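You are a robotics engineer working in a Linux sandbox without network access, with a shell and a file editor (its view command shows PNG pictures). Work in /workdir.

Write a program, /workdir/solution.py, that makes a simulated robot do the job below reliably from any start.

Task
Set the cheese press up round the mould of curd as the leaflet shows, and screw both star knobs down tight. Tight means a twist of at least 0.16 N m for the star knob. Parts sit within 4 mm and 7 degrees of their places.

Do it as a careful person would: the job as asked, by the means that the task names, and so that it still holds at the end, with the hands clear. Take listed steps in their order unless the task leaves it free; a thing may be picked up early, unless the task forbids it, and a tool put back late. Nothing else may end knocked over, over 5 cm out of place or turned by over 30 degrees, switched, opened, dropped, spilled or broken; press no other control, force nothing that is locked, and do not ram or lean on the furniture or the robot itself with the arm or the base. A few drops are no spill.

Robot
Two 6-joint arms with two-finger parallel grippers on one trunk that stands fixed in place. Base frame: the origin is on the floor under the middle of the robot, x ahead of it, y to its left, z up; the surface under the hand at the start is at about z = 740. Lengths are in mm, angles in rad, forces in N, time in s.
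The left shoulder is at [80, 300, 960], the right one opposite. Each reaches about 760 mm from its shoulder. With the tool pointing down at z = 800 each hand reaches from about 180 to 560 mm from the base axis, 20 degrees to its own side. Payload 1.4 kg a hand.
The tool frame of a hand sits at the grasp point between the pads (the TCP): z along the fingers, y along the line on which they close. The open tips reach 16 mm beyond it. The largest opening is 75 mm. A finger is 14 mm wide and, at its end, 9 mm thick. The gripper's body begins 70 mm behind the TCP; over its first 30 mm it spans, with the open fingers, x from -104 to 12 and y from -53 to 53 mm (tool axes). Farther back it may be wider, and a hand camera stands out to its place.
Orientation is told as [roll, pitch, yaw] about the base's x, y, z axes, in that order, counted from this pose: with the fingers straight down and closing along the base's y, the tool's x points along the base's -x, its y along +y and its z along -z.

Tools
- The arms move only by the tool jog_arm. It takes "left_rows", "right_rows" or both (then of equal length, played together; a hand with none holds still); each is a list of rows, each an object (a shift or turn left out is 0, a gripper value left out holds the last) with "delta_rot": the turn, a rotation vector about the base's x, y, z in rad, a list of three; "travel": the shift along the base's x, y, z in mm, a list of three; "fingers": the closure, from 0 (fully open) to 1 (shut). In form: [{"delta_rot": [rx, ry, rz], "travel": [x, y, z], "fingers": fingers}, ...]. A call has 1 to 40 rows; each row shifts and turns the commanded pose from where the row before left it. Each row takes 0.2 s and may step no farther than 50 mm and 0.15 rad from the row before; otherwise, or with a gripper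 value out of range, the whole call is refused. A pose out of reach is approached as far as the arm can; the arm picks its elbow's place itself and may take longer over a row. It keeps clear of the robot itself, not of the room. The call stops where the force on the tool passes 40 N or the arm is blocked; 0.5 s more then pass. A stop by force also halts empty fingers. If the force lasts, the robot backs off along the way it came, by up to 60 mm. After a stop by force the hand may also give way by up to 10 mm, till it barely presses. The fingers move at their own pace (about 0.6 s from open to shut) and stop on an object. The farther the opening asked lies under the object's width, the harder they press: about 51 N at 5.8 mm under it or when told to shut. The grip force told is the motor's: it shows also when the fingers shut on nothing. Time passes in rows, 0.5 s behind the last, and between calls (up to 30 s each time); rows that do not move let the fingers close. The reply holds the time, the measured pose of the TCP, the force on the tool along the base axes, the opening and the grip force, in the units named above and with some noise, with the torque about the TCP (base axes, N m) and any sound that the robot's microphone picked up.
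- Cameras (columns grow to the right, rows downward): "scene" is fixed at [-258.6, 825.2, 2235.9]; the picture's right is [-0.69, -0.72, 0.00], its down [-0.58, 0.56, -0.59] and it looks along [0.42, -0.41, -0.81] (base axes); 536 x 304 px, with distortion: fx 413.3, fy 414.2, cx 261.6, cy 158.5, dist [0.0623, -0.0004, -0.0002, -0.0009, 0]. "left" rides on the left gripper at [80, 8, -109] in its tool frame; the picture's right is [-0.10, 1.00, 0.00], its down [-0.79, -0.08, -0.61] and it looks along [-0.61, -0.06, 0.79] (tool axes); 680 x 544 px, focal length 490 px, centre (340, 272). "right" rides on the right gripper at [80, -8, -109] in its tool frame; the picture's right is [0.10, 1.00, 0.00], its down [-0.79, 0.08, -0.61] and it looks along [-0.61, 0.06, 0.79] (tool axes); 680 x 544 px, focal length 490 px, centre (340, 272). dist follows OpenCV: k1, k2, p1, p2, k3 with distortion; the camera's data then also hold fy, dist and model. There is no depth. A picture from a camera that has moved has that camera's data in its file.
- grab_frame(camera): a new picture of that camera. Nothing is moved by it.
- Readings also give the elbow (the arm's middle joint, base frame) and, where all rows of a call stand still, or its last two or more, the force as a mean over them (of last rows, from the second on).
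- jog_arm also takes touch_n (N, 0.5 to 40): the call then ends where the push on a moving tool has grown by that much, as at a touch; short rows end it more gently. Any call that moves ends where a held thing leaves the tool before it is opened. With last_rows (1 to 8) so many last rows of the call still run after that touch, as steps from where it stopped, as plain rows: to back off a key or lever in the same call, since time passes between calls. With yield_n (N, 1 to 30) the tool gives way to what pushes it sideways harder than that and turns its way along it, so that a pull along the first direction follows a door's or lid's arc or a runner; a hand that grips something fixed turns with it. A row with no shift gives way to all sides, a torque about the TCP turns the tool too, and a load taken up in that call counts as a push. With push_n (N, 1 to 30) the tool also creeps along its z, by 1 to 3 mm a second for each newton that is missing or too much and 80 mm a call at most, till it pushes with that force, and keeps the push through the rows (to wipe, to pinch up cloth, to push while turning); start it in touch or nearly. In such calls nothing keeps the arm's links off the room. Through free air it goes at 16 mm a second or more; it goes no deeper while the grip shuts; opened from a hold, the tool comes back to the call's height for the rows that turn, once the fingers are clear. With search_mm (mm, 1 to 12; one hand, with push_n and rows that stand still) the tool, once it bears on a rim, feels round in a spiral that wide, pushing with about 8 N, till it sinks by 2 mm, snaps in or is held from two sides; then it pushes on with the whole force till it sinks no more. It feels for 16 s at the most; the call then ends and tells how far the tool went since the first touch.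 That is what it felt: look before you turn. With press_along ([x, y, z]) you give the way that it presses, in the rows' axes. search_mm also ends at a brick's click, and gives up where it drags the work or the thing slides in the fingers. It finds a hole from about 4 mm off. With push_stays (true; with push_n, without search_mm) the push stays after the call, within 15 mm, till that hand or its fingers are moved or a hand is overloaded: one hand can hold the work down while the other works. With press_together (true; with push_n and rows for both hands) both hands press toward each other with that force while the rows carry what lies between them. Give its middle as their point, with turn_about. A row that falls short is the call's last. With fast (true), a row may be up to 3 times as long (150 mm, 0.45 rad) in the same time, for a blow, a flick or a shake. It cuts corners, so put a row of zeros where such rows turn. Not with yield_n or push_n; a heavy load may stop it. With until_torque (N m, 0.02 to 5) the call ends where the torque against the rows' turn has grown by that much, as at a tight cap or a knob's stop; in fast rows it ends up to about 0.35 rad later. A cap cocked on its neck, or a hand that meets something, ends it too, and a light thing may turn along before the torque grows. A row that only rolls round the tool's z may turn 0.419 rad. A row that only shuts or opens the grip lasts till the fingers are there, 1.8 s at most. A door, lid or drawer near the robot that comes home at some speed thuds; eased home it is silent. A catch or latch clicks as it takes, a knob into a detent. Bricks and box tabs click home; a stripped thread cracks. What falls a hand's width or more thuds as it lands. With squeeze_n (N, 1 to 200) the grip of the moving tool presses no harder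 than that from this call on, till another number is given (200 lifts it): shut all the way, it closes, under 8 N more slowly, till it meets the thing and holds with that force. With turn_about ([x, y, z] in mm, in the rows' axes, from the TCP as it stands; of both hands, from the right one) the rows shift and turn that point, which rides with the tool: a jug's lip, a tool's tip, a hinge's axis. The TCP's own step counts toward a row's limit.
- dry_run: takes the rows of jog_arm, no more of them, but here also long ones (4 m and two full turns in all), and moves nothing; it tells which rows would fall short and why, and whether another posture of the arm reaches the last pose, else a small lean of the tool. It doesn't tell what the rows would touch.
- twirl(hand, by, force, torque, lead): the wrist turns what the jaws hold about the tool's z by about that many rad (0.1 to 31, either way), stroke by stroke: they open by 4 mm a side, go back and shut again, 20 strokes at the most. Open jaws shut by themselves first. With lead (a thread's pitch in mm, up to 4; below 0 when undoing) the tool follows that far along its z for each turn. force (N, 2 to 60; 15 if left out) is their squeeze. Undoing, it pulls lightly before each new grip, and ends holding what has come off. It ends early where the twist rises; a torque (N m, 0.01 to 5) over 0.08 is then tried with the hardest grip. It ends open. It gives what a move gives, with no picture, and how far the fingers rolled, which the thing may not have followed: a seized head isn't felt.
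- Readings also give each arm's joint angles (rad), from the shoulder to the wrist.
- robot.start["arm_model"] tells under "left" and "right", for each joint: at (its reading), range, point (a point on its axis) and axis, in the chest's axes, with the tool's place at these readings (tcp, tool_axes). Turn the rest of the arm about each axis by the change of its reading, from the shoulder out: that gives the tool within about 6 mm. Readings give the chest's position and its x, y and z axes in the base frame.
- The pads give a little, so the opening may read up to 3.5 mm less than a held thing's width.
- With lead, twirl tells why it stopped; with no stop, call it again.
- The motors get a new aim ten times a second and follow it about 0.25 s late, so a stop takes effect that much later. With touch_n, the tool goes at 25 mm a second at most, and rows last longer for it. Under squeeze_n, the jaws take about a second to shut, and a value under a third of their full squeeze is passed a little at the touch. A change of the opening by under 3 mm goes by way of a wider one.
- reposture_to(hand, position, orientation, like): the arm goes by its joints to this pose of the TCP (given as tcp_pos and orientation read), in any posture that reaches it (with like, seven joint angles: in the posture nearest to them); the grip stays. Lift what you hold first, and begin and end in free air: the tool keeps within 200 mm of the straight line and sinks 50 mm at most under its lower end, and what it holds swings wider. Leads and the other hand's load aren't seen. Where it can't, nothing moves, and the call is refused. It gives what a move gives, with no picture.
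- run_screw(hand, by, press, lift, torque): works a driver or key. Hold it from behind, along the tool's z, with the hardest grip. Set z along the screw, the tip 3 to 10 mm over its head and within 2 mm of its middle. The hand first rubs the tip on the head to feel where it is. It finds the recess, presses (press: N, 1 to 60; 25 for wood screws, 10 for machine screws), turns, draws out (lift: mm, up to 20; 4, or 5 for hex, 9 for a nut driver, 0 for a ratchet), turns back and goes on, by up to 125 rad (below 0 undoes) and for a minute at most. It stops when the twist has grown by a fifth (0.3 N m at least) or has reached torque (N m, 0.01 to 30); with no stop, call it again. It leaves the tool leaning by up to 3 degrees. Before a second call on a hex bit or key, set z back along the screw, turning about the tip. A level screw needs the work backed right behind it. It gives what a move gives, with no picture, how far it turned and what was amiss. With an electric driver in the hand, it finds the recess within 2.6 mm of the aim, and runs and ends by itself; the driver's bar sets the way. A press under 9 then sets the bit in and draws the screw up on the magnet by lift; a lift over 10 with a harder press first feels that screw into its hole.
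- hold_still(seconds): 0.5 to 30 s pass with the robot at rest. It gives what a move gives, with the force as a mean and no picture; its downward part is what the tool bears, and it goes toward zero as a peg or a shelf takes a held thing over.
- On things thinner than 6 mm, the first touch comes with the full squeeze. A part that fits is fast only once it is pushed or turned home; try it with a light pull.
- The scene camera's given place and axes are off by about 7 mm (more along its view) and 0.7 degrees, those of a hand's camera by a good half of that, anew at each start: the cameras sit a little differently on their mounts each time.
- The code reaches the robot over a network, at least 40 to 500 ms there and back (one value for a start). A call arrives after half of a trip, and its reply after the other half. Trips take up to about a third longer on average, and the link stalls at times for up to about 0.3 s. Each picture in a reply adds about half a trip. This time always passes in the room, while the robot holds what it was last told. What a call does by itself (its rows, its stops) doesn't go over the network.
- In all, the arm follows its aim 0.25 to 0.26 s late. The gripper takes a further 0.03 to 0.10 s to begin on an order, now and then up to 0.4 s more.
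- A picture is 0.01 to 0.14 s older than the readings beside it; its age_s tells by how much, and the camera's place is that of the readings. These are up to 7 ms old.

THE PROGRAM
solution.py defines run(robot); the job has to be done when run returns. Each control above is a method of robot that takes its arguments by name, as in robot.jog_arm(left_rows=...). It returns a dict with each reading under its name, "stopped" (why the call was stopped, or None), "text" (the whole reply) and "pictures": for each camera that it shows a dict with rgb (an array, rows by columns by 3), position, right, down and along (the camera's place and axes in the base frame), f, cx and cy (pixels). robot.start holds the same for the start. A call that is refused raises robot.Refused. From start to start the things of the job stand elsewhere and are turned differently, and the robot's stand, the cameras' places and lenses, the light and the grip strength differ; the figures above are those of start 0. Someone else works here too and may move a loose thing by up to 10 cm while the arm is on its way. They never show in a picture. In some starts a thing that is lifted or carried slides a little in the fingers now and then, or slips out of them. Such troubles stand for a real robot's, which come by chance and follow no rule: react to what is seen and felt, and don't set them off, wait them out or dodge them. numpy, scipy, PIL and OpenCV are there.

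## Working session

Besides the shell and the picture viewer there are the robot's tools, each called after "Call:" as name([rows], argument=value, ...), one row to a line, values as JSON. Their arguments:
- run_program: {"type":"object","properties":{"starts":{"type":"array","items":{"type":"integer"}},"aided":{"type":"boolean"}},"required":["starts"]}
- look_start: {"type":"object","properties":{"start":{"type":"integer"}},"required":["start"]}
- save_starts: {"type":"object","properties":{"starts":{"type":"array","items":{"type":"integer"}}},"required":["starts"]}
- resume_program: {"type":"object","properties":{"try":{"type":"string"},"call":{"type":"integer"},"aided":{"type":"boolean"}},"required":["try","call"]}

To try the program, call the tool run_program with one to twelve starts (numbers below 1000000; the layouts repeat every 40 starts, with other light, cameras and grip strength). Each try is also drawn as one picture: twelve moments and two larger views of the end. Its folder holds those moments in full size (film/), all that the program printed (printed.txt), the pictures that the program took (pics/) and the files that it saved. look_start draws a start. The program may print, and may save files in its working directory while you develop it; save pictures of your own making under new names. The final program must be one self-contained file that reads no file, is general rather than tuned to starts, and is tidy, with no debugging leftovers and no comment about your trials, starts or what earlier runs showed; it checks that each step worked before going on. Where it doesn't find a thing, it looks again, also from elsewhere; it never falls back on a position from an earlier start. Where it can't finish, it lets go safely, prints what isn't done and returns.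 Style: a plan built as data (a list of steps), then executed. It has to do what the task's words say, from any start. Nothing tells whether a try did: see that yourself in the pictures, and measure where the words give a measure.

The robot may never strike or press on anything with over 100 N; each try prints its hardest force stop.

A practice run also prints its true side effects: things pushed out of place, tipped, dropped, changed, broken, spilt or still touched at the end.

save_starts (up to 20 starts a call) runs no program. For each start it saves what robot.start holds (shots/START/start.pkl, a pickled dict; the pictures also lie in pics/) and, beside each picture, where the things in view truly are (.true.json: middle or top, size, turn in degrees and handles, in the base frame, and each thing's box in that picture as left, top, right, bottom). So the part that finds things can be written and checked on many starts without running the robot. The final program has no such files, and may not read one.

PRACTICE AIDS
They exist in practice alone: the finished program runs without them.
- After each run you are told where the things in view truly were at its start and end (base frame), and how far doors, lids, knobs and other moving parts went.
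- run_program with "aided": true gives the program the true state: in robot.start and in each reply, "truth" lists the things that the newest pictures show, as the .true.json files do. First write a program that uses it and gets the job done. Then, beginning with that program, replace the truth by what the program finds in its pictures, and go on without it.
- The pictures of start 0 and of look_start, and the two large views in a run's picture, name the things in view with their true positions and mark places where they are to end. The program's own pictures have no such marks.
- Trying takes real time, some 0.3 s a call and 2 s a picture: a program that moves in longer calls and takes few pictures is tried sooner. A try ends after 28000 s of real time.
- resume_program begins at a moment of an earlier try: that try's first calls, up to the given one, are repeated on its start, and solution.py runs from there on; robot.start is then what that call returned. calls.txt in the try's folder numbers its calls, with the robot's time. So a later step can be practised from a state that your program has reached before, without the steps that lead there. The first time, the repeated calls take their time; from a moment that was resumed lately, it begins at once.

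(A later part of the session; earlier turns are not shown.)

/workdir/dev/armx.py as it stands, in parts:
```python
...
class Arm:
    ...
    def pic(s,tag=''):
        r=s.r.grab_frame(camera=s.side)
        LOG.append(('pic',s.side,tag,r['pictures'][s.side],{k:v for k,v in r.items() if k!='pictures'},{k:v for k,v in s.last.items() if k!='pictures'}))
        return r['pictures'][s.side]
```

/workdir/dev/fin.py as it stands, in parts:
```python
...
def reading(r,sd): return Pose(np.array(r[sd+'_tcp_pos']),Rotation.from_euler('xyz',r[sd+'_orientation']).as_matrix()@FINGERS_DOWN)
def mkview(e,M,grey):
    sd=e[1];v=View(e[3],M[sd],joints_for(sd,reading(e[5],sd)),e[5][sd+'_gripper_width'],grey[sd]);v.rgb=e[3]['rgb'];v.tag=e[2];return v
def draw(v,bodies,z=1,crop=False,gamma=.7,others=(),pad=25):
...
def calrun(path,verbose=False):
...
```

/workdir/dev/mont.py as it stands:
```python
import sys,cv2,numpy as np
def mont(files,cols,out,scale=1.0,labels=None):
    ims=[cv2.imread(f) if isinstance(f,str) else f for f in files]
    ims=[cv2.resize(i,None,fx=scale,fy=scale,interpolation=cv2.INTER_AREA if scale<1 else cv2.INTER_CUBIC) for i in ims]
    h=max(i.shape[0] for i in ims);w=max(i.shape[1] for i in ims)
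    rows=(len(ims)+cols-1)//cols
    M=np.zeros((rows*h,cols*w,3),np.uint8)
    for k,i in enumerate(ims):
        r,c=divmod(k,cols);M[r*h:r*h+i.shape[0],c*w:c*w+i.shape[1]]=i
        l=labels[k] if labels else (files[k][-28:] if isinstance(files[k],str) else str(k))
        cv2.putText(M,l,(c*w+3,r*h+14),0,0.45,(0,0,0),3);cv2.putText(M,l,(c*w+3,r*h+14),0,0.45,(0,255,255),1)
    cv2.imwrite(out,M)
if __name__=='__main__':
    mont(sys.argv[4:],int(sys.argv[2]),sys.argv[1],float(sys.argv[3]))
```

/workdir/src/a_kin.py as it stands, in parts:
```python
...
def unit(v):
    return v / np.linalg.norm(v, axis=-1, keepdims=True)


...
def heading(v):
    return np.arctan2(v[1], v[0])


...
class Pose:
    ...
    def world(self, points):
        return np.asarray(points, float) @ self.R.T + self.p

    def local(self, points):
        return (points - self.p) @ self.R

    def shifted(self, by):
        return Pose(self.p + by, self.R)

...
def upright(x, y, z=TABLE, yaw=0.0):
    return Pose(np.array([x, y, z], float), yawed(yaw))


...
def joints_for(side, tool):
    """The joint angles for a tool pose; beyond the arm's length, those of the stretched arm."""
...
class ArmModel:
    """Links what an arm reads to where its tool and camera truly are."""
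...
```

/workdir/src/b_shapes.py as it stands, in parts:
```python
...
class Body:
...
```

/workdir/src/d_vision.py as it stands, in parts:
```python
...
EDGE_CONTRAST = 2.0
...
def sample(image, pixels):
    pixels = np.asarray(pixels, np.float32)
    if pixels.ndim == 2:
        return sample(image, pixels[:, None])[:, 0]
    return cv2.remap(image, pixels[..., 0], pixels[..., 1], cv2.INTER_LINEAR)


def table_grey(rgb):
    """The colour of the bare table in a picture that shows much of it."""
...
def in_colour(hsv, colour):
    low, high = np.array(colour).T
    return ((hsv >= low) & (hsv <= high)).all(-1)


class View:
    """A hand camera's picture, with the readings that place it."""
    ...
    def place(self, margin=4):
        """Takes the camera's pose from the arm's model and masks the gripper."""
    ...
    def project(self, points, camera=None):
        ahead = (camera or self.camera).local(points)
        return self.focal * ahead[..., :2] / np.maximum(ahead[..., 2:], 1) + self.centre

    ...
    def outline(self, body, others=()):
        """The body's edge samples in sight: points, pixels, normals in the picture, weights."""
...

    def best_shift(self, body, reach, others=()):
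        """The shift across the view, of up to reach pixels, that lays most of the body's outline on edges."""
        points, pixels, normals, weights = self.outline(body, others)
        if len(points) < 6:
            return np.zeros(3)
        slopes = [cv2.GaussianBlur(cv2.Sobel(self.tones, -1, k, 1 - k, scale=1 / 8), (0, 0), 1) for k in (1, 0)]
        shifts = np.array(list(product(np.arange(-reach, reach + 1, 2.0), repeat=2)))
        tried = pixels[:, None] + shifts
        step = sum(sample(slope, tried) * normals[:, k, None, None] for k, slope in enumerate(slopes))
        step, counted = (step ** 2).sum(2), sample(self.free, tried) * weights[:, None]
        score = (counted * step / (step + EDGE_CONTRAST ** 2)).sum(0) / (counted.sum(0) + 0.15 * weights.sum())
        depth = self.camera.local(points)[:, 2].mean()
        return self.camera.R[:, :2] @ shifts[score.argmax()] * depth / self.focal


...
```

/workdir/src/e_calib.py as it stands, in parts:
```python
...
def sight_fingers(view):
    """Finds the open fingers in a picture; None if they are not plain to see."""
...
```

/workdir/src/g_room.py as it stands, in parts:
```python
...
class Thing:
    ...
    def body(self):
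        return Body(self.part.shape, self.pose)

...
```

```bash
cd /workdir; cat src/h_plan.py; cat dev/fin.py; cat dev/lays.py; cat dev/u14.py; cat solution.py
```

```text
# ---------------------------------------------------------------- choosing grips and ways

PAD = np.array([-1.0, 0.0, 7.0])  # the middle of the pads' ends, in the tool's frame
TILTS = np.array([-30, -15, 0, 15, 25, 35, 42, 47, 53, 60, 68, 76]) * DEG
BACK_OFF, HOVER = 50.0, 7.0


def wide_open(part):
    return min(part.width + 24, 75)


def just_open(part):
    return part.width + 10


def grip_pose(spot, tilt):
    axes = tool_axes(0, tilt)
    return Pose(np.array(spot) - axes @ PAD, axes)


def spun(pose, angle):
    return Pose(pose.p, pose.R @ yawed(angle))


def spins(part, for_pick):
    """The turns of a part about its own axis that make no difference."""
    step = part.period if part is BAR or (part is KNOB and for_pick) else 10 * DEG
    return np.arange(0, 2 * np.pi - 1e-6, step)


def ways_out(tool):
    """The moves that take open fingers off a part: back along them, slantwise, or straight up."""
    return [-tool.R[:, 2] * BACK_OFF, unit(UP - tool.R[:, 2]) * BACK_OFF, UP * BACK_OFF]


@dataclass
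class Option:
    """A pose at which a hand can take or leave a part."""
    cost: float
    tool: Pose
    way_out: np.ndarray


def best_option(model, room, thing, resting, grip, rise, taking):
    """The cheapest way to have a part in this grip at a resting pose and rise above it; None if there is none."""
    part, obstacles, found = thing.part, room.obstacles(thing), []
    balls = hand_balls(model.side, wide_open(part) if taking else just_open(part))
    for spin in spins(part, taking):
        tool = spun(resting, spin) @ grip
        ease = slack(model, tool)
        ease = min(ease, slack(model, tool.shifted(UP * rise))) if ease > 0 else ease
        if ease > 0:
            q = model.joints(tool)
            found.append((6 * max(0.25 - ease, 0) + 0.5 * abs(q[4] - np.pi / 2) + 0.1 * abs(q[5]), spin, tool))
    best = None
    for strain, spin, tool in sorted(found, key=lambda entry: entry[0]):
        if best and best.cost <= strain:
            break
        own = [TABLE_TOP, Body(part.shape, resting if taking else spun(resting, spin))]
        gap = clearance(model, [tool.shifted(UP * z) for z in np.linspace(0, rise, 3)], balls, obstacles).min()
        for k, way in enumerate(ways_out(tool) if gap > 3 else []):
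            poses = [tool.shifted(way * share) for share in (0, 0.33, 0.66, 1)]
            if slack(model, poses[-1]) > 0 and clearance(model, poses, balls, own).min() > 0.5:
                least = min(gap, clearance(model, poses[1:], balls, obstacles).min())
                cost = strain + 0.2 * k + 0.2 * max(14 - least, 0)
                if least > 3 and (not best or cost < best.cost):
                    best = Option(cost, tool, way)
    return best


@dataclass
class Carry:
    """One hand takes a part in one grip and leaves it somewhere else."""
    cost: float
    side: str
    grip: Pose
    take: Option
    leave: Option


class Stop:
    """A pose at which a part rests; works out on demand how each grip can take or leave it there."""

    def __init__(self, models, room, thing, resting, rise):
        self.resting, self.rise = resting, rise
        self.option = lru_cache(None)(lambda side, spot, tilt, taking: best_option(
            models[side], room, thing, resting, grip_pose(spot, tilt), rise, taking))


def best_carry(part, source, goal):
    best = None
    for side, spot, tilt in product(SIDES, part.grips, TILTS):
        take = source.option(side, spot, tilt, True)
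        leave = take and goal.option(side, spot, tilt, False)
        if leave:
            cost = take.cost + leave.cost + 0.6 * abs(tilt - 20 * DEG) + 0.01 * abs(spot[0])
            if not best or cost < best.cost:
                best = Carry(cost, side, grip_pose(spot, tilt), take, leave)
    return best


def free_spots(room, thing, goal):
    """Resting poses where a part can be set down between two grips, the handiest first."""
    if thing.part is BAR:
        return [upright(*goal.p, yaw) for yaw in np.arange(-45, 46, 15) * DEG]
    places = room.press.world(list(product(np.arange(-160, 61, 20), np.arange(-360, 361, 20), [0])))
    gap = gaps(room.obstacles(thing), places[:, None] + UP * 12, np.array([thing.part.radius + 10]))
    side = 1 if goal.p[1] + thing.pose.p[1] > 0 or thing.part.radius > 25 else -1
    handy = np.array([400, 250 * side if thing.part.radius > 25 else 0, TABLE])
    score = np.linalg.norm(places - handy, axis=1) - 4 * gap + np.where(gap < 10, np.inf, 0)
    spots = []
    while len(spots) < 8 and np.isfinite(score.min()):
        spots.append(upright(*places[score.argmin()]))
        score[np.linalg.norm(places - spots[-1].p, axis=1) < 50] = np.inf
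    return spots


def plan_carry(models, room, thing, goal, rise):
    """The next carry that brings a part toward its goal, and where it ends; both None if there is no way."""
    source, end = Stop(models, room, thing, thing.pose, 25), Stop(models, room, thing, goal, rise)
    direct = best_carry(thing.part, source, end)
    cost, best = (direct.cost, (direct, goal)) if direct else (np.inf, (None, None))
    for spot in free_spots(room, thing, goal):
        if cost < 4:
            break
        between = Stop(models, room, thing, spot, 20)
        first = best_carry(thing.part, source, between)
        second = first and best_carry(thing.part, between, end)
        if second and max(first.cost, second.cost) + 1.5 < cost:
            cost, best = max(first.cost, second.cost) + 1.5, (first, spot)
    return best


def route(model, start, goal, balls, bodies, keep_level):
    """Corners of a way between two tool poses that keeps the balls clear of the bodies; None if there is none."""
    ends = np.minimum(clearance(model, [start, goal], balls, bodies) - 1.5, 16)

    def margin(pose):
        return min(16, *(gap + 0.2 * np.linalg.norm(pose.p - end.p) for gap, end in zip(ends, (start, goal))))

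    def passable(poses):
        return (all(slack(model, pose) > min(0, slack(model, start)) - 0.02 for pose in poses)
                and all(clearance(model, poses, balls, bodies) > [margin(pose) for pose in poses]))

    base, corners = arm_base(model.side), []
    for end in (start, goal):
        inward = unit((base - end.p) * [1, 1, 0])
        for up, back in product((0, 50, 110, 180, 250), (0, 70, 160)):
            corner = end.shifted(UP * up + inward * back)
            facing = corner.swung(wrap(heading(-inward) - heading(corner.R[:, 1]) + np.pi / 2), corner.p)
            corners += [corner, facing] if up or back else []
    if not keep_level:
        corners += [Pose(base + [280, -y * SIDES[model.side], 70], tool_axes(0, 30 * DEG)) for y in (0, 150)]
    nodes = [start, goal] + [corner for corner in corners if passable([corner])]
    length = np.array([[25 + np.linalg.norm(a.p - b.p) + 80 * np.linalg.norm(rotvec(a.R @ b.R.T)) for a in nodes]
                       for b in nodes])
    tried = set()
    while True:
        total, before = dijkstra(length, indices=1, return_predecessors=True)
        if not np.isfinite(total[0]):
            return None
        way = [0]
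        while way[-1] != 1:
            way.append(before[way[-1]])
        for a, b in zip(way, way[1:]):
            if (a, b) not in tried and not passable(nodes[a].way_to(nodes[b], 12, 0.08)):
                length[a, b] = length[b, a] = 0
                break
            tried.add((a, b))
        else:
            return [nodes[k] for k in way[1:]]


def viewpoints(model, room, point, yaw, tilt, distance, without=None):
    """Tool poses from which the hand's camera sees a point below the fingertips, the nearest to the wish first."""
    balls, found = hand_balls(model.side, 75), []
    gaze = np.array([-np.sin(0.37), 0, np.cos(0.37)])
    for swing, lean_by, farther in product(np.arange(-60, 61, 15), (-30, -20, -10, 0, 10, 20, 30), (0, 40, 90, 150)):
        axes = tool_axes(yaw + swing * DEG, tilt + lean_by * DEG)
        tool = Pose(point - axes @ (gaze * (distance + farther) + model.mount.p), axes)
        found.append((abs(swing) + 1.5 * abs(lean_by) + 0.3 * farther, tool))
    for _, tool in sorted(found, key=lambda entry: entry[0]):
        eye = (tool @ model.mount).p
        if (slack(model, tool) > 0.08 and clearance(model, [tool], balls, room.obstacles() + [TABLE_TOP])[0] > 22
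                and not any(body.hides(eye, point[None])[0] for body in room.in_sight(without) if body is not UNSEEN)):
            yield tool
import sys,glob,pickle,time
sys.path.insert(0,'/workdir/dev')
from mont import mont
for _f in sorted(glob.glob('/workdir/src/*.py')): exec(compile(open(_f).read(),_f,'exec'))
np.set_printoptions(linewidth=200,suppress=True,precision=2)
def reading(r,sd): return Pose(np.array(r[sd+'_tcp_pos']),Rotation.from_euler('xyz',r[sd+'_orientation']).as_matrix()@FINGERS_DOWN)
def mkview(e,M,grey):
    sd=e[1];v=View(e[3],M[sd],joints_for(sd,reading(e[5],sd)),e[5][sd+'_gripper_width'],grey[sd]);v.rgb=e[3]['rgb'];v.tag=e[2];return v
def draw(v,bodies,z=1,crop=False,gamma=.7,others=(),pad=25):
    img=(255*(v.rgb[:,:,::-1]/255.)**gamma*(0.7+0.3*v.free[...,None])).astype(np.uint8)
    U=[v.outline(b,[o for o in bodies if o is not b]+list(others))[1] for b in bodies];o=np.zeros(2)
    if crop and len(U[0]):
        lo,hi=U[0].min(0),U[0].max(0);r=int((hi-lo).max()/2+pad);o=((lo+hi)/2-r).round();z=crop/(2*r)
        img=cv2.warpAffine(img,np.array([[1,0,-o[0]],[0,1,-o[1]]]),(2*r,2*r))
    img=cv2.resize(img,None,fx=z,fy=z,interpolation=cv2.INTER_CUBIC)
    for k,uu in enumerate(U):
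        for u in uu: cv2.circle(img,tuple((((u-o+.5)*z-.5)*16).round().astype(int).tolist()),14,[(0,0,255),(0,255,0),(255,0,255)][min(k,2)],-1,cv2.LINE_AA,4)
    return img[::-1,::-1].copy()
def calrun(path,verbose=False):
    L=pickle.load(open(path,'rb'));P=[e for e in L if e[0]=='pic'];M={s:ArmModel(s,np.array([0,.473,1.623,1.049,1.57,0])) for s in SIDES};S=[];press=None
    grey={s:table_grey([e for e in P if e[1]==s][0][3]['rgb']) for s in SIDES}
    for sd in SIDES:
        for e in [e for e in P if e[1]==sd and e[2]=='finger'][:1]:
            S.append(sight_fingers(mkview(e,M,grey)));calibrate(list(M.values()),S,press or upright(0,0))
        for e in [e for e in P if e[1]==sd and e[2]=='cal']:
            v=mkview(e,M,grey);r=find_board(v);s=sight_press(v,r) if r else None
            if s: S.append(s);press,ms=calibrate(list(M.values()),S,press or r)
            if verbose: print(sd,r and r.p,s is not None,press and press.p)
    if verbose:
        print(ms,heading(press.R[:,0])/DEG)
        for m in M.values(): print(m.errors*np.r_[[1/DEG]*6,1,1,1,[1/DEG]*3,1,1,1])
    return L,P,M,grey,press,S
import json
KIND=dict(tray=TRAY,mould=MOULD,follower=FOLLOWER,block=BLOCK,bar=BAR,spring=SPRING,collar=COLLAR,knob=KNOB)
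def layout(k):
    T={}
    for f in glob.glob(f'/workdir/shots/{k}/**/*.true.json',recursive=True):
        d=json.load(open(f));d=d if isinstance(d,list) else d.get('things',d)
        for t in d: T[(t['name'],tuple(t['centre']))]=t
    N={t['name']:t for t in T.values()}
    for n,o in (('cream spout',(-127,-565)),('linen tray',(-166,657)),('separator leaflet',(143,-675))):
        if n in N: c=np.array(N[n]['centre'][:2])-o
    room=Room();room.press=upright(*c);lf=N.get('press leaflet',dict(centre=c+[190,-150],yaw=-90))
    room.fixtures=[STAND,Body(PRESS,room.press),Body(NEIGHBOURS,room.press),Body(LEAFLET,upright(*lf['centre'][:2],yaw=(lf['yaw']+90)*DEG)@upright(-96.5,0,0)@LEAFLET_LEAN)]
    room.things=[Thing(KIND[t['name'].split()[-1]],upright(*t['centre'][:2],yaw=t['yaw']*DEG)) for t in T.values() if t['name'].split()[-1] in KIND and t['name'] not in('linen tray','tap block')]
    return room
from fin import *
exec(open('dev/lays.py').read())
STEPS=[(TRAY,0,19.5,34),(MOULD,0,23.5,43),(FOLLOWER,0,74.5,102),(BLOCK,0,100,121),(BAR,0,142,210)]+[(p,y,s,210) for p,s in((SPRING,160),(COLLAR,192),(KNOB,205)) for y in(88,-88)]
M={s:ArmModel(s,np.array([0,.473,1.623,1.049,1.57,0])) for s in SIDES}
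for k in map(int,sys.argv[1:]):
    room=layout(k);out=[];t0=time.time()
    for part,y,seat,entry in STEPS:
        goal=room.press@upright(0,y,seat,np.pi/2 if part is BAR else 0);c=[t for t in room.things if t.part is part and not t.fitted]
        if not c: continue
        th=max(c,key=lambda t:t.pose.p[1]);s=part.name.split()[-1][:4]
        for it in range(3):
            ca,end=plan_carry(M,room,th,goal,entry+HOVER-seat)
            if not ca: s+=' FAIL';break
            b=hand_balls(ca.side,part.width);pb=part_balls(part);b=np.vstack([b,np.c_[ca.grip.local(pb[:,:3]),pb[:,3]]])
            r=route(M[ca.side],ca.take.tool.shifted(UP*25),ca.leave.tool.shifted(UP*(entry+HOVER-seat if end is goal else 20)),b,room.obstacles(th)+[TABLE_TOP],True)
            s+=f" {ca.side[0]}{np.arctan2(ca.grip.R[0,2],-ca.grip.R[2,2])/DEG:.0f}/{ca.cost:.1f}"+('' if r else ' NOROUTE');th.pose=ca.leave.tool@ca.grip.inverse()
            if end is goal:break
        th.pose=goal;th.fitted=True;out.append(s)
    print(k,room.press.p[:2],' | '.join(out),round(time.time()-t0),flush=True)
import numpy as np, cv2, pickle
from scipy.spatial.transform import Rotation as Rot
DOWN=np.diag([-1.,1.,-1.])
def rv(v): return cv2.Rodrigues(np.asarray(v,float))[0]
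def logr(R): return Rot.from_matrix(R).as_rotvec()
def Rz(a): return rv([0,0,a])
def Ry(a): return rv([0,a,0])
def Rx(a): return rv([a,0,0])
def rpy(o): return Rot.from_euler('xyz',o).as_matrix()@DOWN
def tool(yaw,tilt,roll=0.): return Rz(yaw)@Ry(-tilt)@Rz(roll)@DOWN
J=[0,1,3,4,5,6]
class Kin:
    def __init__(s,start,side):
        m=start['arm_model'][side]; c=np.array([0,0,960.])
        s.at=np.array(m['at'])[J]; s.rng=np.array(m['range'])[J]
        s.pt=np.array(m['point'])[J]+c; s.ax=np.array(m['axis'])[J]; s.ax/=np.linalg.norm(s.ax,axis=1)[:,None]
        s.tcp=np.array(m['tcp'])+c
        u,_,v=np.linalg.svd(np.array(m['tool_axes']).T); s.R=u@v
    def fk(s,q,full=False):
        R=np.eye(3);t=np.zeros(3);P=[];A=[]
        for i in range(6):
            P.append(R@s.pt[i]+t);A.append(R@s.ax[i])
            Ri=rv(s.ax[i]*(q[i]-s.at[i])); t=t+R@(s.pt[i]-Ri@s.pt[i]); R=R@Ri
        p=R@s.tcp+t
        return (p,R@s.R,np.array(P),np.array(A)) if full else (p,R@s.R)
    def ik(s,p,R,q0=None):
        q=np.array(s.at if q0 is None else q0,float)
        for it in range(60):
            pp,RR,P,A=s.fk(q,True)
            e=np.r_[p-pp,200*logr(R@RR.T)]
            if np.linalg.norm(e)<0.05: return q,True
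            Jm=np.vstack([np.cross(A,pp-P).T,200*A.T])
            dq=np.linalg.solve(Jm.T@Jm+25*np.eye(6),Jm.T@e)
            q=q+dq*min(1,0.4/np.abs(dq).max()); q[2]=max(q[2],0.3)
        return q,False
    def ok(s,p,R,q0=None,m=0.05,el=0.55):
        q,g=s.ik(p,R,q0)
        return g and (q>s.rng[:,0]+m).all() and (q<s.rng[:,1]-m).all() and q[2]>el, q
def aik(side,p,R):
    s=1 if side=='left' else -1
    z=R[:,2];x=R[:,0];W=np.asarray(p,float)-166*z-44.5*x
    az=np.arctan2(W[1]-300*s,W[0]-60);r=np.hypot(W[1]-300*s,W[0]-60)
    er=np.array([np.cos(az),np.sin(az),0]);et=np.array([-np.sin(az),np.cos(az),0])
    t=np.arctan2(z@er,-z[2]);d5=np.arcsin(np.clip(z@et,-1,1))
    a,b=r-20-74.2*np.sin(t),W[2]-960+74.2*np.cos(t)
    c=(a*a+b*b-264**2-252.2**2)/(2*264*252.2)
    if abs(c)>1:return None
    g=np.arccos(c);q2=np.arctan2(a,b)-np.arctan2(252.2*np.sin(g),264+252.2*np.cos(g));q3=g+0.24
    x5=-(np.cos(t)*er+np.array([0,0,np.sin(t)]))
    q6=np.arctan2(np.cross(x5,x)@z,x5@x)
    return np.array([-s*az,q2,q3,np.pi-t-q2-q3,np.pi/2+s*d5,-s*q6])
LO=np.array([-2.58,-1.53,0.62,-1.5,0.15,-2.0]);HI=np.array([3.0,2.0,2.9,1.45,3.0,2.0])
def reach(side,p,R):
    q=aik(side,p,R)
    return q is not None and (q>LO).all() and (q<HI).all()
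LOG=[]
def save():
    pickle.dump(LOG,open('log.pkl','wb'))
class Arm:
    def __init__(s,robot,side):
        s.r=robot;s.side=side;s.K=Kin(robot.start,side);s.upd(robot.start)
        s.cp=s.p.copy();s.cR=s.R.copy()
    def upd(s,r):
        s.last=r;k=s.side+'_'
        s.p=np.array(r[k+'tcp_pos']);s.R=rpy(r[k+'orientation']);s.q=np.array(r[k+'joint angles'])[J];s.F=np.array(r[k+'wrist_force']);s.w=r[k+'gripper_width']
    def jog(s,rows,**kw):
        r=s.r.jog_arm(**{s.side+'_rows':rows},**kw);s.upd(r)
        LOG.append(('jog',s.side,rows,kw,{k:v for k,v in r.items() if k!='pictures'}))
        return r
    def go(s,p,R=None,f=None,step=30,astep=0.1,hold=0,**kw):
        R=s.cR if R is None else R
        d=np.asarray(p,float)-s.cp;w=logr(R@s.cR.T)
        n=int(max(1,np.ceil(np.linalg.norm(d)/step),np.ceil(np.linalg.norm(w)/astep)))
        row={'travel':(d/n).tolist(),'delta_rot':(w/n).tolist()}
        if f is not None: row['fingers']=f
        rows=[row]*n+[{}]*hold
        while rows:
            r=s.jog(rows[:40],**kw);rows=rows[40:]
        s.cp=np.asarray(p,float);s.cR=R
        if r["stopped"] or "out of reach" in r["text"]: print(s.side,'cmd',s.cp.round(1),'err',(s.p-s.cp).round(1),np.degrees(logr(s.R@s.cR.T)).round(1),'F',s.F,'w',s.w,'q',s.q,r['stopped'] or '', 'OUT' if 'out of reach' in r['text'] else '')
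        return r
    def pic(s,tag=''):
        r=s.r.grab_frame(camera=s.side)
        LOG.append(('pic',s.side,tag,r['pictures'][s.side],{k:v for k,v in r.items() if k!='pictures'},{k:v for k,v in s.last.items() if k!='pictures'}))
        return r['pictures'][s.side]
def run(robot):
    A={s:Arm(robot,s) for s in ('left','right')};d=np.radians
    tr=robot.start['truth'];LOG.append(('truth',tr))
    c=np.array([t for t in tr if t['name']=='press leaflet'][0]['centre'])+[-190,140,0];c[2]=762
    def aim(a,pt,yaw,tilt,dist,roll=0,ang=0.36):
        R=tool(d(yaw),d(tilt),d(roll));cam=pt-R@np.array([-np.sin(ang),0,np.cos(ang)])*dist;p=cam-R@[80,0,-109]
        return p,R
    def visit(a,p,R):
        hi=np.r_[p[:2],max(p[2],990)];h0=np.r_[a.cp[:2],max(a.cp[2],990)];w=logr(R@a.cR.T)
        if not(all(reach(a.side,h0+(hi-h0)*u,rv(w*u)@a.cR) for u in np.linspace(0,1,9)) and reach(a.side,p,R)):return False
        if h0[2]>a.cp[2]+1:a.go(h0)
        a.go(hi,R)
        if hi[2]>p[2]+1:a.go(p)
        return True
    for a in A.values(): a.go([380,300*np.sign(a.p[1]),990],tool(0,d(15)))
    for side,a in A.items():
        s=1 if side=='left' else -1
        for f in (0,.33,.66,1):
            a.go([330,330*s,900],tool(0,d(-15)),f=f,hold=2);a.pic('finger')
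        a.go([380,300*s,990],tool(0,d(15)),f=0)
        for yaw,tilt,dist,roll in ((35,20,420,0),(0,20,380,0),(65,10,360,0),(35,35,350,20),(20,5,350,-25),(70,30,400,-15)):
            p,R=aim(a,c,-s*yaw,tilt,dist,roll*s);p[2]=max(p[2],990 if p[0]>c[0]-150 else 900)
            if visit(a,p,R):a.pic('cal')
        done=set()
        for t in tr:
            n=t['name'];pt=np.array(t['centre'],float)
            if n.split()[-1] not in (('tray','mould','follower','block','bar') if s>0 else ('spring','collar','knob')) or n in done or abs(pt[1])>480: continue
            done.add(n);az=np.degrees(np.arctan2(pt[1]-300*s,pt[0]-60));big=max(t['size'])>70
            for tilt in (15,45):
                p,R=aim(a,pt,az,tilt,(250 if big else 190) if tilt<30 else (230 if big else 170),0,0.33)
                if min(np.hypot(*(q-c-[0,k*88,0])[:2]) for k in (-1,1) for q in (p,p+R@[80,0,-109],p+R@[-100,0,-70]))>110 and p[2]>(835 if s>0 else 795) and visit(a,p,R):a.pic(n)
        visit(a,np.array([380,300*s,990.]),tool(0,d(15)))
    save()
```

View /workdir/start0/pics/000_scene.png

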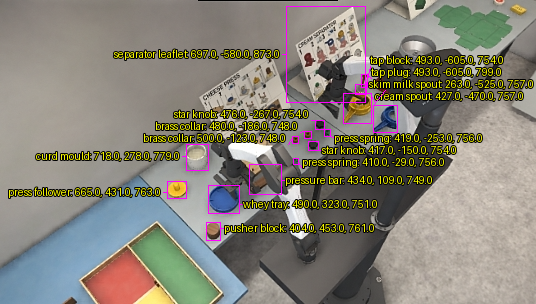

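```bash
cd /workdir; ls dev runs runs/007_start17 runs/007_start17/pics | head -120; cat dev/mont.py; cat dev/u11.py; cat shots/3/pics/*scene*.true.json | head -c 3000; ls shots/3 shots/3/pics
```

```text
dev:
armx.py
cal17.pkl
cal23.pkl
e1.py
e2.py
e3.py
fin.py
kin.py
lay.py
lay2.py
lays.py
lib.py
m1.png
m17.png
m2.png
m23.png
m3.png
mont.py
o.txt
o1.txt
o2.txt
obs.pkl
pnp.pkl
shp.py
t1.py
t10.py
t11.py
t12.py
t13.py
t14.py
t15.py
t16.py
t2.py
t3.py
t4.py
t5.py
t6.py
t7.py
t8.py
t9.py
u1.py
u10.py
u11.py
u12.py
u13.py
u14.py
u2.py
u3.py
u4.py
u5.py
u6.py
u7.py
u8.py
u9.py
vis.py

runs:
002_start1
004_start1
005_start6
006_start1
006_start3
007_start17
007_start23

runs/007_start17:
calls.txt
film
film.png
log.pkl
pics
printed.txt
solution.py

runs/007_start17/pics:
000_left.json
000_left.png
000_right.json
000_right.png
000_scene.json
000_scene.png
005_left.json
005_left.png
007_left.json
007_left.png
009_left.json
009_left.png
012_left.json
012_left.png
015_left.json
015_left.png
018_left.json
018_left.png
021_left.json
021_left.png
023_left.json
023_left.png
026_left.json
026_left.png
030_left.json
030_left.png
035_left.json
035_left.png
040_left.json
040_left.png
045_left.json
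045_left.png
050_left.json
050_left.png
055_right.json
055_right.png
057_right.json
057_right.png
060_right.json
060_right.png
062_right.json
062_right.png
066_right.json
066_right.png
import sys,cv2,numpy as np
def mont(files,cols,out,scale=1.0,labels=None):
    ims=[cv2.imread(f) if isinstance(f,str) else f for f in files]
    ims=[cv2.resize(i,None,fx=scale,fy=scale,interpolation=cv2.INTER_AREA if scale<1 else cv2.INTER_CUBIC) for i in ims]
    h=max(i.shape[0] for i in ims);w=max(i.shape[1] for i in ims)
    rows=(len(ims)+cols-1)//cols
    M=np.zeros((rows*h,cols*w,3),np.uint8)
    for k,i in enumerate(ims):
        r,c=divmod(k,cols);M[r*h:r*h+i.shape[0],c*w:c*w+i.shape[1]]=i
        l=labels[k] if labels else (files[k][-28:] if isinstance(files[k],str) else str(k))
        cv2.putText(M,l,(c*w+3,r*h+14),0,0.45,(0,0,0),3);cv2.putText(M,l,(c*w+3,r*h+14),0,0.45,(0,255,255),1)
    cv2.imwrite(out,M)
if __name__=='__main__':
    mont(sys.argv[4:],int(sys.argv[2]),sys.argv[1],float(sys.argv[3]))
from fin import *
import json
PARTS=dict(tray=TRAY,mould=MOULD,follower=FOLLOWER,block=BLOCK,bar=BAR,spring=SPRING,collar=COLLAR,knob=KNOB)
R={k:[] for k in PARTS}
for st in map(int,sys.argv[1:]):
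    L,P,M,grey,press,S=calrun(f'runs/007_start{st}/log.pkl',True)
    others=[Body(PRESS,press),Body(Shape([Box((90,-900,0),(400,90,270))],[]),press)]
    t0=time.time()
    for i,e in enumerate(P):
        if e[5][e[1]+'_gripper_width']<70: continue
        v=mkview(e,M,grey)
        for k,part in PARTS.items():
            T=[np.array(t['centre'][:2]) for t in L[0][1] if t['name'].split()[-1]==k and t['name']!='linen tray'];hit=set()
            for sp in colour_spots(v,part,others)[:4]:
                m=match_part(v,part,sp,others);d=[np.linalg.norm(m.pose.p[:2]-t) for t in T];hit|={j for j in range(len(T)) if np.linalg.norm(sp.p[:2]-T[j])<30}
                R[k].append((min(d),m.score,m.fill,m.samples/len(part.shape.marks),np.linalg.norm(sp.p-v.camera.p),i))
            for j,t in enumerate(T):
                if j not in hit and v.shows(np.array([[*t,TABLE+part.height]]),others)[0]: R[k].append((-1,0,0,0,np.linalg.norm(np.r_[t,740]-v.camera.p),i))
    print('time',time.time()-t0)
for k,r in R.items():
    print(k,'TRUE',*[f"({d:.0f} s{s:.2f} f{f:.2f} n{n:.1f} {D:.0f})" for d,s,f,n,D,i in r if 0<=d<8])
    print('   FALSE',*[f"({d:.0f} s{s:.2f} f{f:.2f} n{n:.1f} {D:.0f})" for d,s,f,n,D,i in r if d>=8 and(s>.4 or d<30)],'MISSED',[(i,round(D)) for d,s,f,n,D,i in r if d<0])
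{"time_s": 0.0, "things": [{"name": "whey tray", "centre": [360.0, 318.0, 751.0], "size": [124.0, 124.0, 22.0], "yaw": 87.0, "tilt": 0, "foot_top_z": [740.0, 762.0], "box": [132, 144, 182, 192]}, {"name": "curd mould", "centre": [632.0, 252.0, 779.0], "size": [88.0, 88.0, 78.0], "yaw": -158.0, "tilt": 0, "foot_top_z": [740.0, 818.0], "box": [171, 48, 208, 91]}, {"name": "press follower", "centre": [537.0, 367.0, 763.0], "size": [78.0, 78.0, 46.0], "yaw": 92.0, "tilt": 0, "foot_top_z": [740.0, 786.0]}, {"name": "pusher block", "centre": [411.0, 464.0, 761.0], "size": [52.0, 51.0, 42.0], "yaw": 133.0, "tilt": 0, "foot_top_z": [740.0, 782.0]}, {"name": "pressure bar", "centre": [319.0, 80.0, 749.0], "size": [212.0, 36.0, 18.0], "yaw": -97.0, "tilt": 0, "foot_top_z": [740.0, 758.0], "box": [207, 172, 290, 199]}, {"name": "press spring", "centre": [363.0, -82.0, 756.0], "size": [22.0, 21.0, 32.0], "yaw": -127.0, "tilt": 0, "foot_top_z": [740.0, 772.0], "box": [307, 166, 316, 176]}, {"name": "brass collar", "centre": [470.0, -54.0, 748.0], "size": [29.0, 29.0, 16.0], "yaw": 179.0, "tilt": 0, "foot_top_z": [740.0, 756.0], "box": [295, 127, 306, 139]}, {"name": "press spring", "centre": [289.0, -145.0, 756.0], "size": [22.0, 21.0, 32.0], "yaw": 93.0, "tilt": 0, "foot_top_z": [740.0, 772.0], "box": [332, 194, 342, 204]}, {"name": "brass collar", "centre": [338.0, -168.0, 748.0], "size": [29.0, 29.0, 16.0], "yaw": -173.0, "tilt": 0, "foot_top_z": [740.0, 756.0], "box": [338, 176, 351, 188]}, {"name": "star knob", "centre": [396.0, -231.0, 754.0], "size": [41.0, 41.0, 28.0], "yaw": -91.0, "tilt": 0, "foot_top_z": [740.0, 768.0], "box": [360, 152, 378, 168]}, {"name": "star knob", "centre": [465.0, -225.0, 754.0], "size": [41.0, 41.0, 28.0], "yaw": -27.0, "tilt": 0, "foot_top_z": [740.0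, 768.0], "box": [356, 127, 375, 143]}, {"name": "cream spout", "centre": [327.0, -470.0, 757.0], "size": [199.0, 128.0, 34.0], "yaw": 100.0, "tilt": 0, "foot_top_z": [740.0, 774.0], "box": [424, 166, 464, 204]}, {"name": "tap block", "centre": [393.0, -605.0, 754.0], "size": [56.0, 56.0, 28.0], "yaw": 90.0, "tilt": 0, "foot_top_z": [740.0, 768.0], "box": [505, 161, 517, 170]}, {"name": "separator leaflet", "centre": [597.0, -580.0, 873.0], "size": [420.0, 193.0, 265.0], "yaw": -90.0, "tilt": 0, "foot_top_z": [740.0, 1005.0], "box": [411, 14, 544, 130]}, {"name": "press leaflet", "centre": [644.0, -55.0, 873.0], "size": [420.0, 193.0, 265.0], "yaw": -90.0, "tilt": 0, "foot_top_z": [740.0, 1005.0], "box": [220, -1, 406, 109]}, {"name": "skim milk spout", "centre": [163.0, -525.0, 757.0], "size": [199.0, 128.0, 34.0], "yaw": 82.0, "tilt": 0, "foot_top_z": [740.0, 774.0], "box": [483, 232, 544, 289]}]}shots/3:
pics
start.pkl

shots/3/pics:
000_left.json
000_left.png
000_left.true.json
000_right.json
000_right.png
000_right.true.json
000_scene.json
000_scene.png
000_scene.true.json
```

```bash
cd /workdir; cat > dev/v1.py <<'E'
from fin import *
L,P,M,grey,press,S=calrun('runs/007_start17/log.pkl',True)
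ims=[];lab=[]
for e in P:
    if e[2]=='cal':
        v=mkview(e,M,grey);ims.append(draw(v,[Body(PRESS,press)]));lab.append(e[1])
mont(ims[:9],3,'dev/m1.png',0.8,lab[:9])
print([ (t['name'],t['centre']) for t in L[0][1]])
print(L[3][4]['text'])
E
time python dev/v1.py
```

```text
left [462.  16. 740.] True [457.21  42.01 740.  ]
left [454.  44. 740.] True [457.57  40.44 740.  ]
left [458.  44. 740.] True [458.08  43.59 740.  ]
left [458.  44. 740.] True [457.95  43.56 740.  ]
left [458.  48. 740.] True [455.65  44.03 740.  ]
right [466.  48. 740.] True [454.97  44.45 740.  ]
right [450.  44. 740.] True [454.43  45.01 740.  ]
right [454.  40. 740.] True [454.58  44.95 740.  ]
right [450.  40. 740.] True [454.51  44.78 740.  ]
right [454.  36. 740.] True [454.44  45.09 740.  ]
[0.34 0.81 0.96 1.26 0.92 2.44 0.26 0.57 1.2  1.03 0.82 1.23] -0.20130573398467544
[ 0.11 -0.19 -0.53  3.51  1.27 -1.77 -5.44 -2.   -0.66 -0.39  0.1  -0.25 -0.24  0.88  0.4 ]
[-0.02 -0.32  0.3   1.49 -0.57 -4.17 -1.48 -2.17  1.88  0.26  0.15  0.17  0.24 -0.88 -1.05]
[('whey tray', [346.0, 228.0, 751.0]), ('curd mould', [508.0, 314.0, 779.0]), ('press follower', [635.0, 360.0, 763.0]), ('pusher block', [355.0, 404.0, 761.0]), ('pressure bar', [309.0, 32.0, 749.0]), ('press spring', [309.0, -180.0, 756.0]), ('brass collar', [368.0, -249.0, 748.0]), ('press spring', [463.0, -232.0, 756.0]), ('brass collar', [335.0, -109.0, 748.0]), ('star knob', [473.0, -135.0, 754.0]), ('star knob', [383.0, -171.0, 754.0]), ('press leaflet', [642.0, -142.0, 873.0]), ('separator leaflet', [597.0, -630.0, 873.0]), ('linen tray', [288.0, 702.0, 758.0])]
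t: 5.8
left_tcp_pos: [330.4, 328.6, 900.0]
left_orientation: [-0.002, 0.258, 0.003]
left_wrist_force: [-2.0, -1.1, -0.2]
left_mean force: [-2.95, -0.4, -0.29]
left_torque: [0.01, -0.01, 0.03]
left_gripper_width: 74.9
left_finger_force: 0.0
left_joint angles: [-0.082, 0.45, 0.0, 1.669, 1.279, 1.588, -0.077]
left_elbow: [198.5, 307.1, 1199.1]
right_tcp_pos: [378.5, -300.0, 987.3]
right_orientation: [0.002, -0.253, 0.001]
right_wrist_force: [0.1, 0.5, -0.5]
right_mean force: [-0.5, 0.34, -1.08]
right_torque: [-0.03, -0.02, -0.02]
right_gripper_width: 75.0
right_finger_force: 0.1
right_joint angles: [0.0, 0.11, 0.0, 1.667, 1.112, 1.569, -0.003]
right_elbow: [107.9, -301.0, 1223.2]
left joints allow a turn about the tool's z of: [2.094, -2.269]
chest position: [0.1, 0.0, 960.1]
chest axes: [[1.0, 0.0, 0.0], [0.0, 1.0, 0.0], [0.0, 0.0, 1.0]]
real	0m14.022s
user	0m15.546s
sys	0m0.843s
```

View /workdir/dev/m1.png

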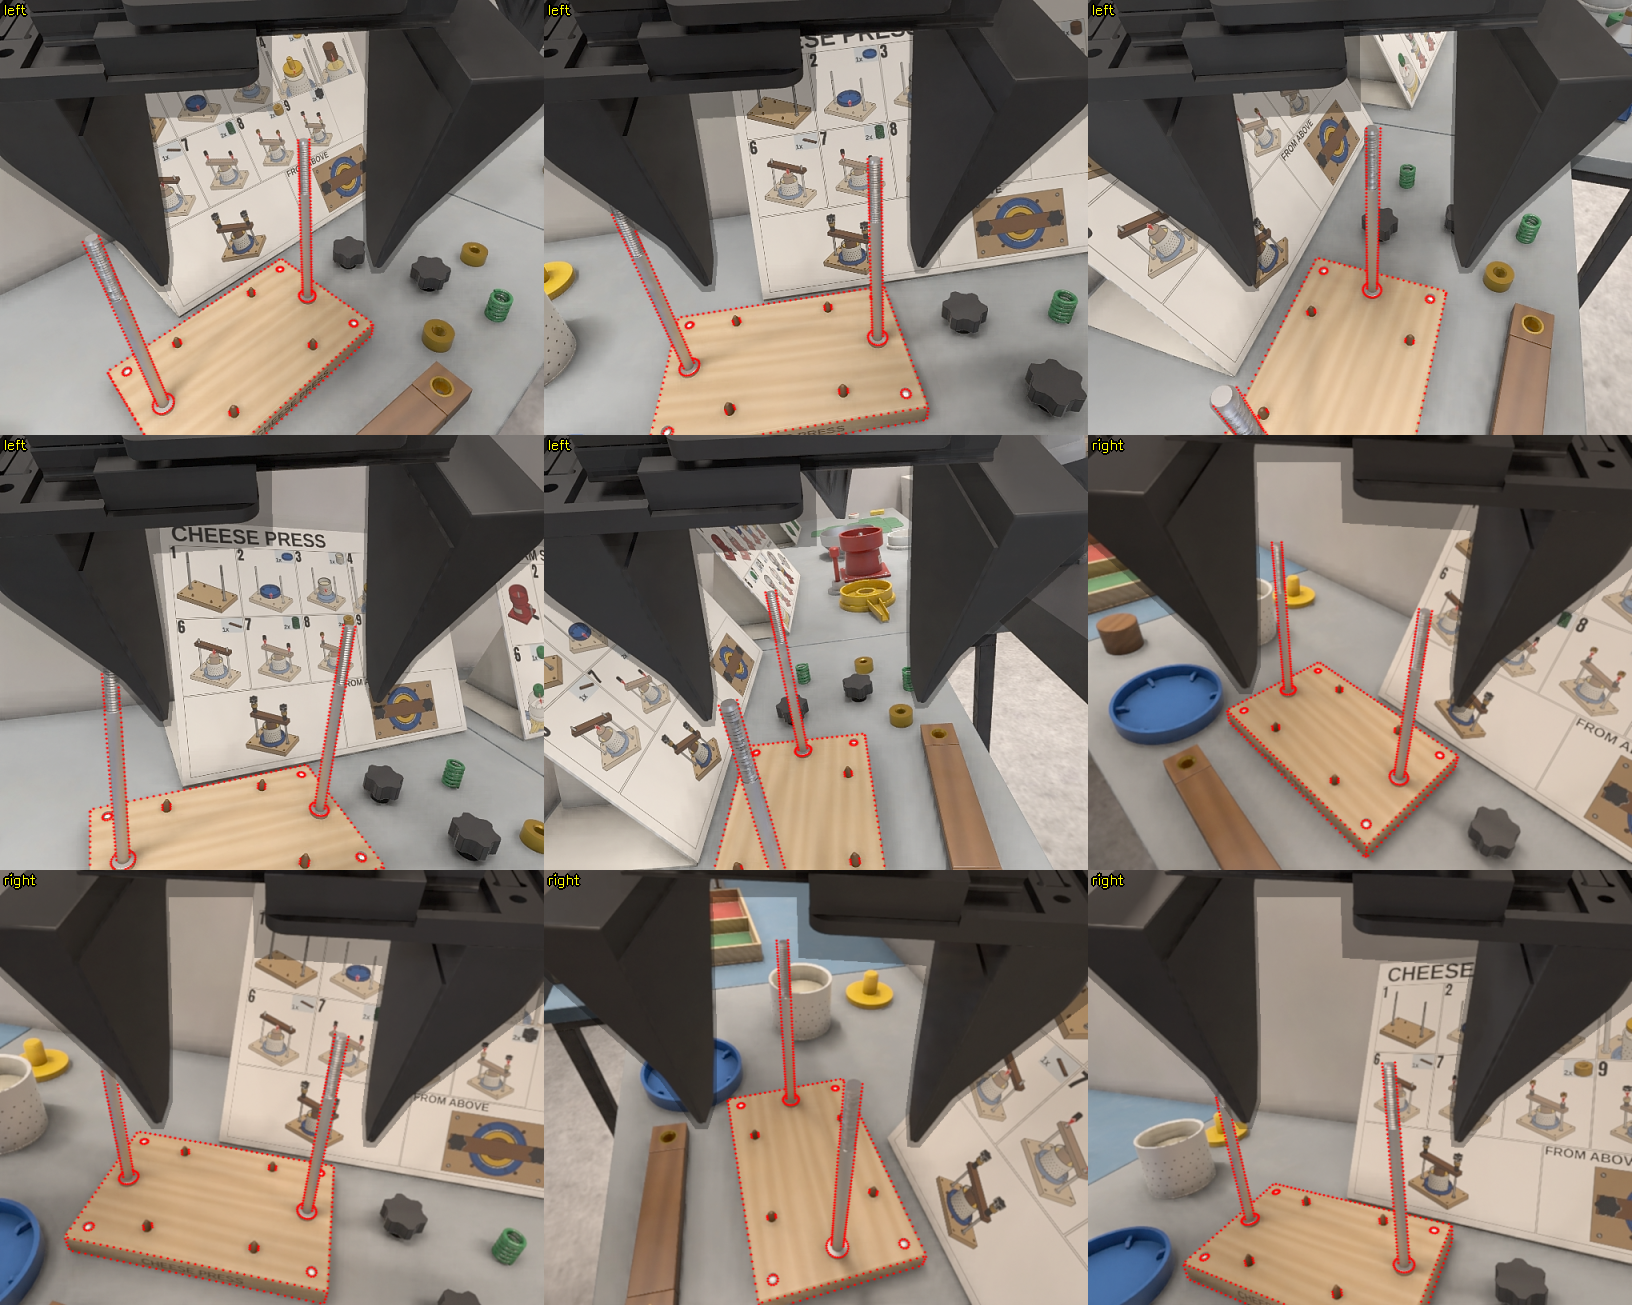

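```bash
cd /workdir; python - <<'E'
import re
p='src/b_shapes.py';s=open(p).read()
s+='''

class Group:
    """Bodies that count as one shape."""

    def __init__(self, bodies):
        self.solids = bodies

    def edges(self, eye):
        rows = [(body.pose, body.shape.edges(body.pose.local(eye))) for body in self.solids]
        return np.vstack([np.c_[pose.world(e[:, :3]), e[:, 3:6] @ pose.R.T, e[:, 6]] for pose, e in rows])
'''
open(p,'w').write(s)

p='src/d_vision.py';s=open(p).read()
old=s[s.index('    def best_shift'):s.index('@dataclass\nclass Match')]
new='''    def on_edges(self, pixels, normals, weights):
        """For each try (a column of pixels), the share of an outline that lies on edges."""
        slopes = [cv2.GaussianBlur(cv2.Sobel(self.tones, -1, k, 1 - k, scale=1 / 8), (0, 0), 1) for k in (1, 0)]
        step = sum(sample(slope, pixels) * normals[:, k, None, None] for k, slope in enumerate(slopes))
        step, counted = (step ** 2).sum(2), sample(self.free, pixels) * weights[:, None]
        return (counted * step / (step + EDGE_CONTRAST ** 2)).sum(0) / (counted.sum(0) + 0.15 * weights.sum())

    def best_shift(self, body, reach, others=(), colour=None):
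        """The shift across the view, of up to reach pixels, that best lays a body on edges and on its colour."""
        points, pixels, normals, weights = self.outline(body, others)
        if len(points) < 6:
            return np.zeros(3)
        shifts = np.array(list(product(np.arange(-reach, reach + 1, 2.0), repeat=2)))
        score = self.on_edges(pixels[:, None] + shifts, normals, weights)
        if colour:
            within = (0.9 * pixels + 0.1 * pixels.mean(0))[:, None] + shifts
            score += 0.5 * sample(in_colour(self.hsv, colour).astype(np.float32), within).mean(0)
        depth = self.camera.local(points)[:, 2].mean()
        return self.camera.R[:, :2] @ shifts[score.argmax()] * depth / self.focal


'''
s=s.replace(old,new);open(p,'w').write(s)

p='src/e_calib.py';s=open(p).read()
s+='''

def find_leaflet(views, press):
    """The pose of the leaflet that stands behind the press."""
    shifts = np.array(list(product(np.arange(60, 150, 2.5), np.arange(-280, 281, 2.5), [0]))) @ press.R.T
    tries = []
    for yaw in np.arange(-6, 7, 1.5) * DEG:
        sheet, total = press @ upright(0, 0, 0, yaw) @ LEAFLET_LEAN, 0
        points, along = sheet.world(LEAFLET.marks[::2, :3]), LEAFLET.marks[::2, 3:6] @ sheet.R.T
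        for view in views:
            middle = points + shifts.mean(0)
            normals = unit((view.project(middle + along) - view.project(middle))[:, ::-1] * [-1, 1] + 1e-9)
            total = total + view.on_edges(view.project(points[:, None] + shifts), normals, np.ones(len(points)))
        tries.append((total.max(), sheet.shifted(shifts[total.argmax()])))
    return max(tries, key=lambda entry: entry[0])[1]
'''
open(p,'w').write(s)
E
cat > dev/v2.py <<'E'
from fin import *
ims=[]
for run in ('007_start17','007_start23','006_start1','006_start3'):
    try:
        L,P,M,grey,press,S=calrun(f'runs/{run}/log.pkl')
    except Exception as ex: print(run,ex);continue
    V=[s.view for s in S if s.of_press]
    for v in V: v.place()
    tr=[t for t in L[0][1] if t['name']=='press leaflet'] if L[0][0]=='truth' else None
    for sub in (V[:2]+V[5:7],V[1:2],V[::2]):
        t0=time.time();lf=find_leaflet(sub,press);print(run,lf.p,heading(lf.R[:,1])/DEG-90,round(time.time()-t0,1),tr and (upright(*tr[0]['centre'][:2],yaw=(tr[0]['yaw']+90)*DEG).world([-96.5,0,0]),tr[0]['yaw']+90))
E
time python dev/v2.py
cat > dev/v3.py <<'E'
from fin import *
n=0
for k in range(0,40):
    st=pickle.load(open(f'shots/{k}/start.pkl','rb'));o=[]
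    for sd in SIDES:
        q=joints_for(sd,reading(st,sd));m=ArmModel(sd,q);pic=st['pictures'][sd]
        try:g=table_grey(pic['rgb'])
        except Exception as e: g=np.ones(3)*150
        v=View(pic,m,q,75,g);s=sight_fingers(v);o.append((s is not None,g.round().tolist()))
    print(k,o)
E
time python dev/v3.py
```

```text
007_start17 [ 548.78 -142.75  740.  ] -0.20130573398468243 8.3 (array([ 545.5, -142. ,  740. ]), 0.0)
007_start17 [ 546.28 -142.74  740.  ] -0.20130573398468243 1.7 (array([ 545.5, -142. ,  740. ]), 0.0)
007_start17 [ 548.78 -142.75  740.  ] -0.20130573398468243 9.6 (array([ 545.5, -142. ,  740. ]), 0.0)
007_start23 [ 503.22 -126.31  740.  ] 1.9701689785665621 7.0 (array([ 498.56, -127.37,  740.  ]), 2.0)
007_start23 [ 503.24 -128.81  740.  ] 1.9701689785665621 2.0 (array([ 498.56, -127.37,  740.  ]), 2.0)
007_start23 [ 503.22 -126.31  740.  ] 1.9701689785665621 7.3 (array([ 498.56, -127.37,  740.  ]), 2.0)
006_start1 [ 638.61 -122.31  740.  ] -3.1708415792037528 5.3 None
006_start1 [ 636.11 -122.31  740.  ] -3.1708415792037528 1.3 None
006_start1 [ 641.11 -122.32  740.  ] -3.1708415792037528 25.8 None
006_start3 [552.13 -54.44 740.  ] 0.03759565462922865 7.4 None
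006_start3 [552.13 -54.44 740.  ] 0.03759565462922865 1.9 None
006_start3 [549.63 -54.44 740.  ] 0.03759565462922865 32.8 None
0 [(True, [192.0, 194.0, 194.0]), (True, [185.0, 180.0, 174.0])]
1 [(True, [173.0, 170.0, 166.0]), (True, [148.0, 151.0, 147.0])]
2 [(True, [159.0, 155.0, 142.0]), (True, [147.0, 144.0, 136.0])]
3 [(True, [163.0, 159.0, 153.0]), (True, [160.0, 157.0, 155.0])]
4 [(True, [172.0, 167.0, 154.0]), (True, [178.0, 174.0, 169.0])]
5 [(False, [139.0, 133.0, 129.0]), (True, [168.0, 159.0, 153.0])]
6 [(True, [158.0, 151.0, 141.0]), (True, [142.0, 139.0, 129.0])]
7 [(True, [155.0, 150.0, 140.0]), (True, [165.0, 161.0, 153.0])]
8 [(True, [163.0, 162.0, 160.0]), (True, [152.0, 149.0, 145.0])]
9 [(True, [162.0, 161.0, 159.0]), (True, [151.0, 146.0, 142.0])]
10 [(True, [159.0, 155.0, 153.0]), (True, [151.0, 146.0, 137.0])]
11 [(True, [167.0, 162.0, 152.0]), (True, [163.0, 154.0, 143.0])]
12 [(True, [182.0, 178.0, 168.0]), (False, [165.0, 158.0, 146.0])]
13 [(True, [179.0, 167.0, 157.0]), (True, [174.0, 160.0, 146.0])]
14 [(True, [159.0, 159.0, 154.0]), (True, [185.0, 183.0, 173.0])]
15 [(True, [154.0, 150.0, 141.0]), (True, [142.0, 144.0, 142.0])]
16 [(True, [180.0, 179.0, 178.0]), (True, [170.0, 165.0, 159.0])]
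17 [(True, [151.0, 150.0, 147.0]), (True, [146.0, 137.0, 127.0])]
18 [(True, [167.0, 157.0, 148.0]), (True, [157.0, 147.0, 138.0])]
19 [(True, [165.0, 153.0, 142.0]), (True, [165.0, 153.0, 141.0])]
20 [(True, [185.0, 177.0, 166.0]), (True, [187.0, 182.0, 169.0])]
21 [(True, [147.0, 140.0, 134.0]), (True, [162.0, 159.0, 156.0])]
22 [(True, [164.0, 171.0, 175.0]), (True, [177.0, 175.0, 173.0])]
23 [(True, [161.0, 146.0, 132.0]), (True, [163.0, 152.0, 140.0])]
24 [(True, [150.0, 139.0, 130.0]), (False, [172.0, 162.0, 150.0])]
25 [(True, [176.0, 168.0, 155.0]), (True, [164.0, 155.0, 143.0])]
26 [(True, [186.0, 180.0, 175.0]), (True, [157.0, 153.0, 148.0])]
27 [(True, [177.0, 170.0, 162.0]), (True, [157.0, 150.0, 143.0])]
28 [(True, [196.0, 184.0, 174.0]), (True, [176.0, 167.0, 159.0])]
29 [(True, [186.0, 187.0, 186.0]), (True, [157.0, 152.0, 147.0])]
30 [(True, [181.0, 171.0, 160.0]), (True, [183.0, 173.0, 164.0])]
31 [(True, [173.0, 167.0, 160.0]), (True, [170.0, 163.0, 151.0])]
32 [(True, [153.0, 147.0, 134.0]), (True, [151.0, 142.0, 129.0])]
33 [(True, [150.0, 141.0, 128.0]), (True, [147.0, 139.0, 123.0])]
34 [(True, [168.0, 167.0, 164.0]), (True, [160.0, 160.0, 159.0])]
35 [(True, [157.0, 150.0, 141.0]), (True, [158.0, 154.0, 147.0])]
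36 [(True, [163.0, 164.0, 159.0]), (True, [163.0, 161.0, 157.0])]
37 [(True, [181.0, 175.0, 163.0]), (True, [139.0, 137.0, 132.0])]
38 [(True, [156.0, 154.0, 145.0]), (True, [177.0, 164.0, 149.0])]
39 [(True, [146.0, 137.0, 122.0]), (True, [179.0, 173.0, 157.0])]
real	3m15.075s
user	3m40.062s
sys	0m9.463s

real	0m30.879s
user	0m30.785s
sys	0m3.460s
```

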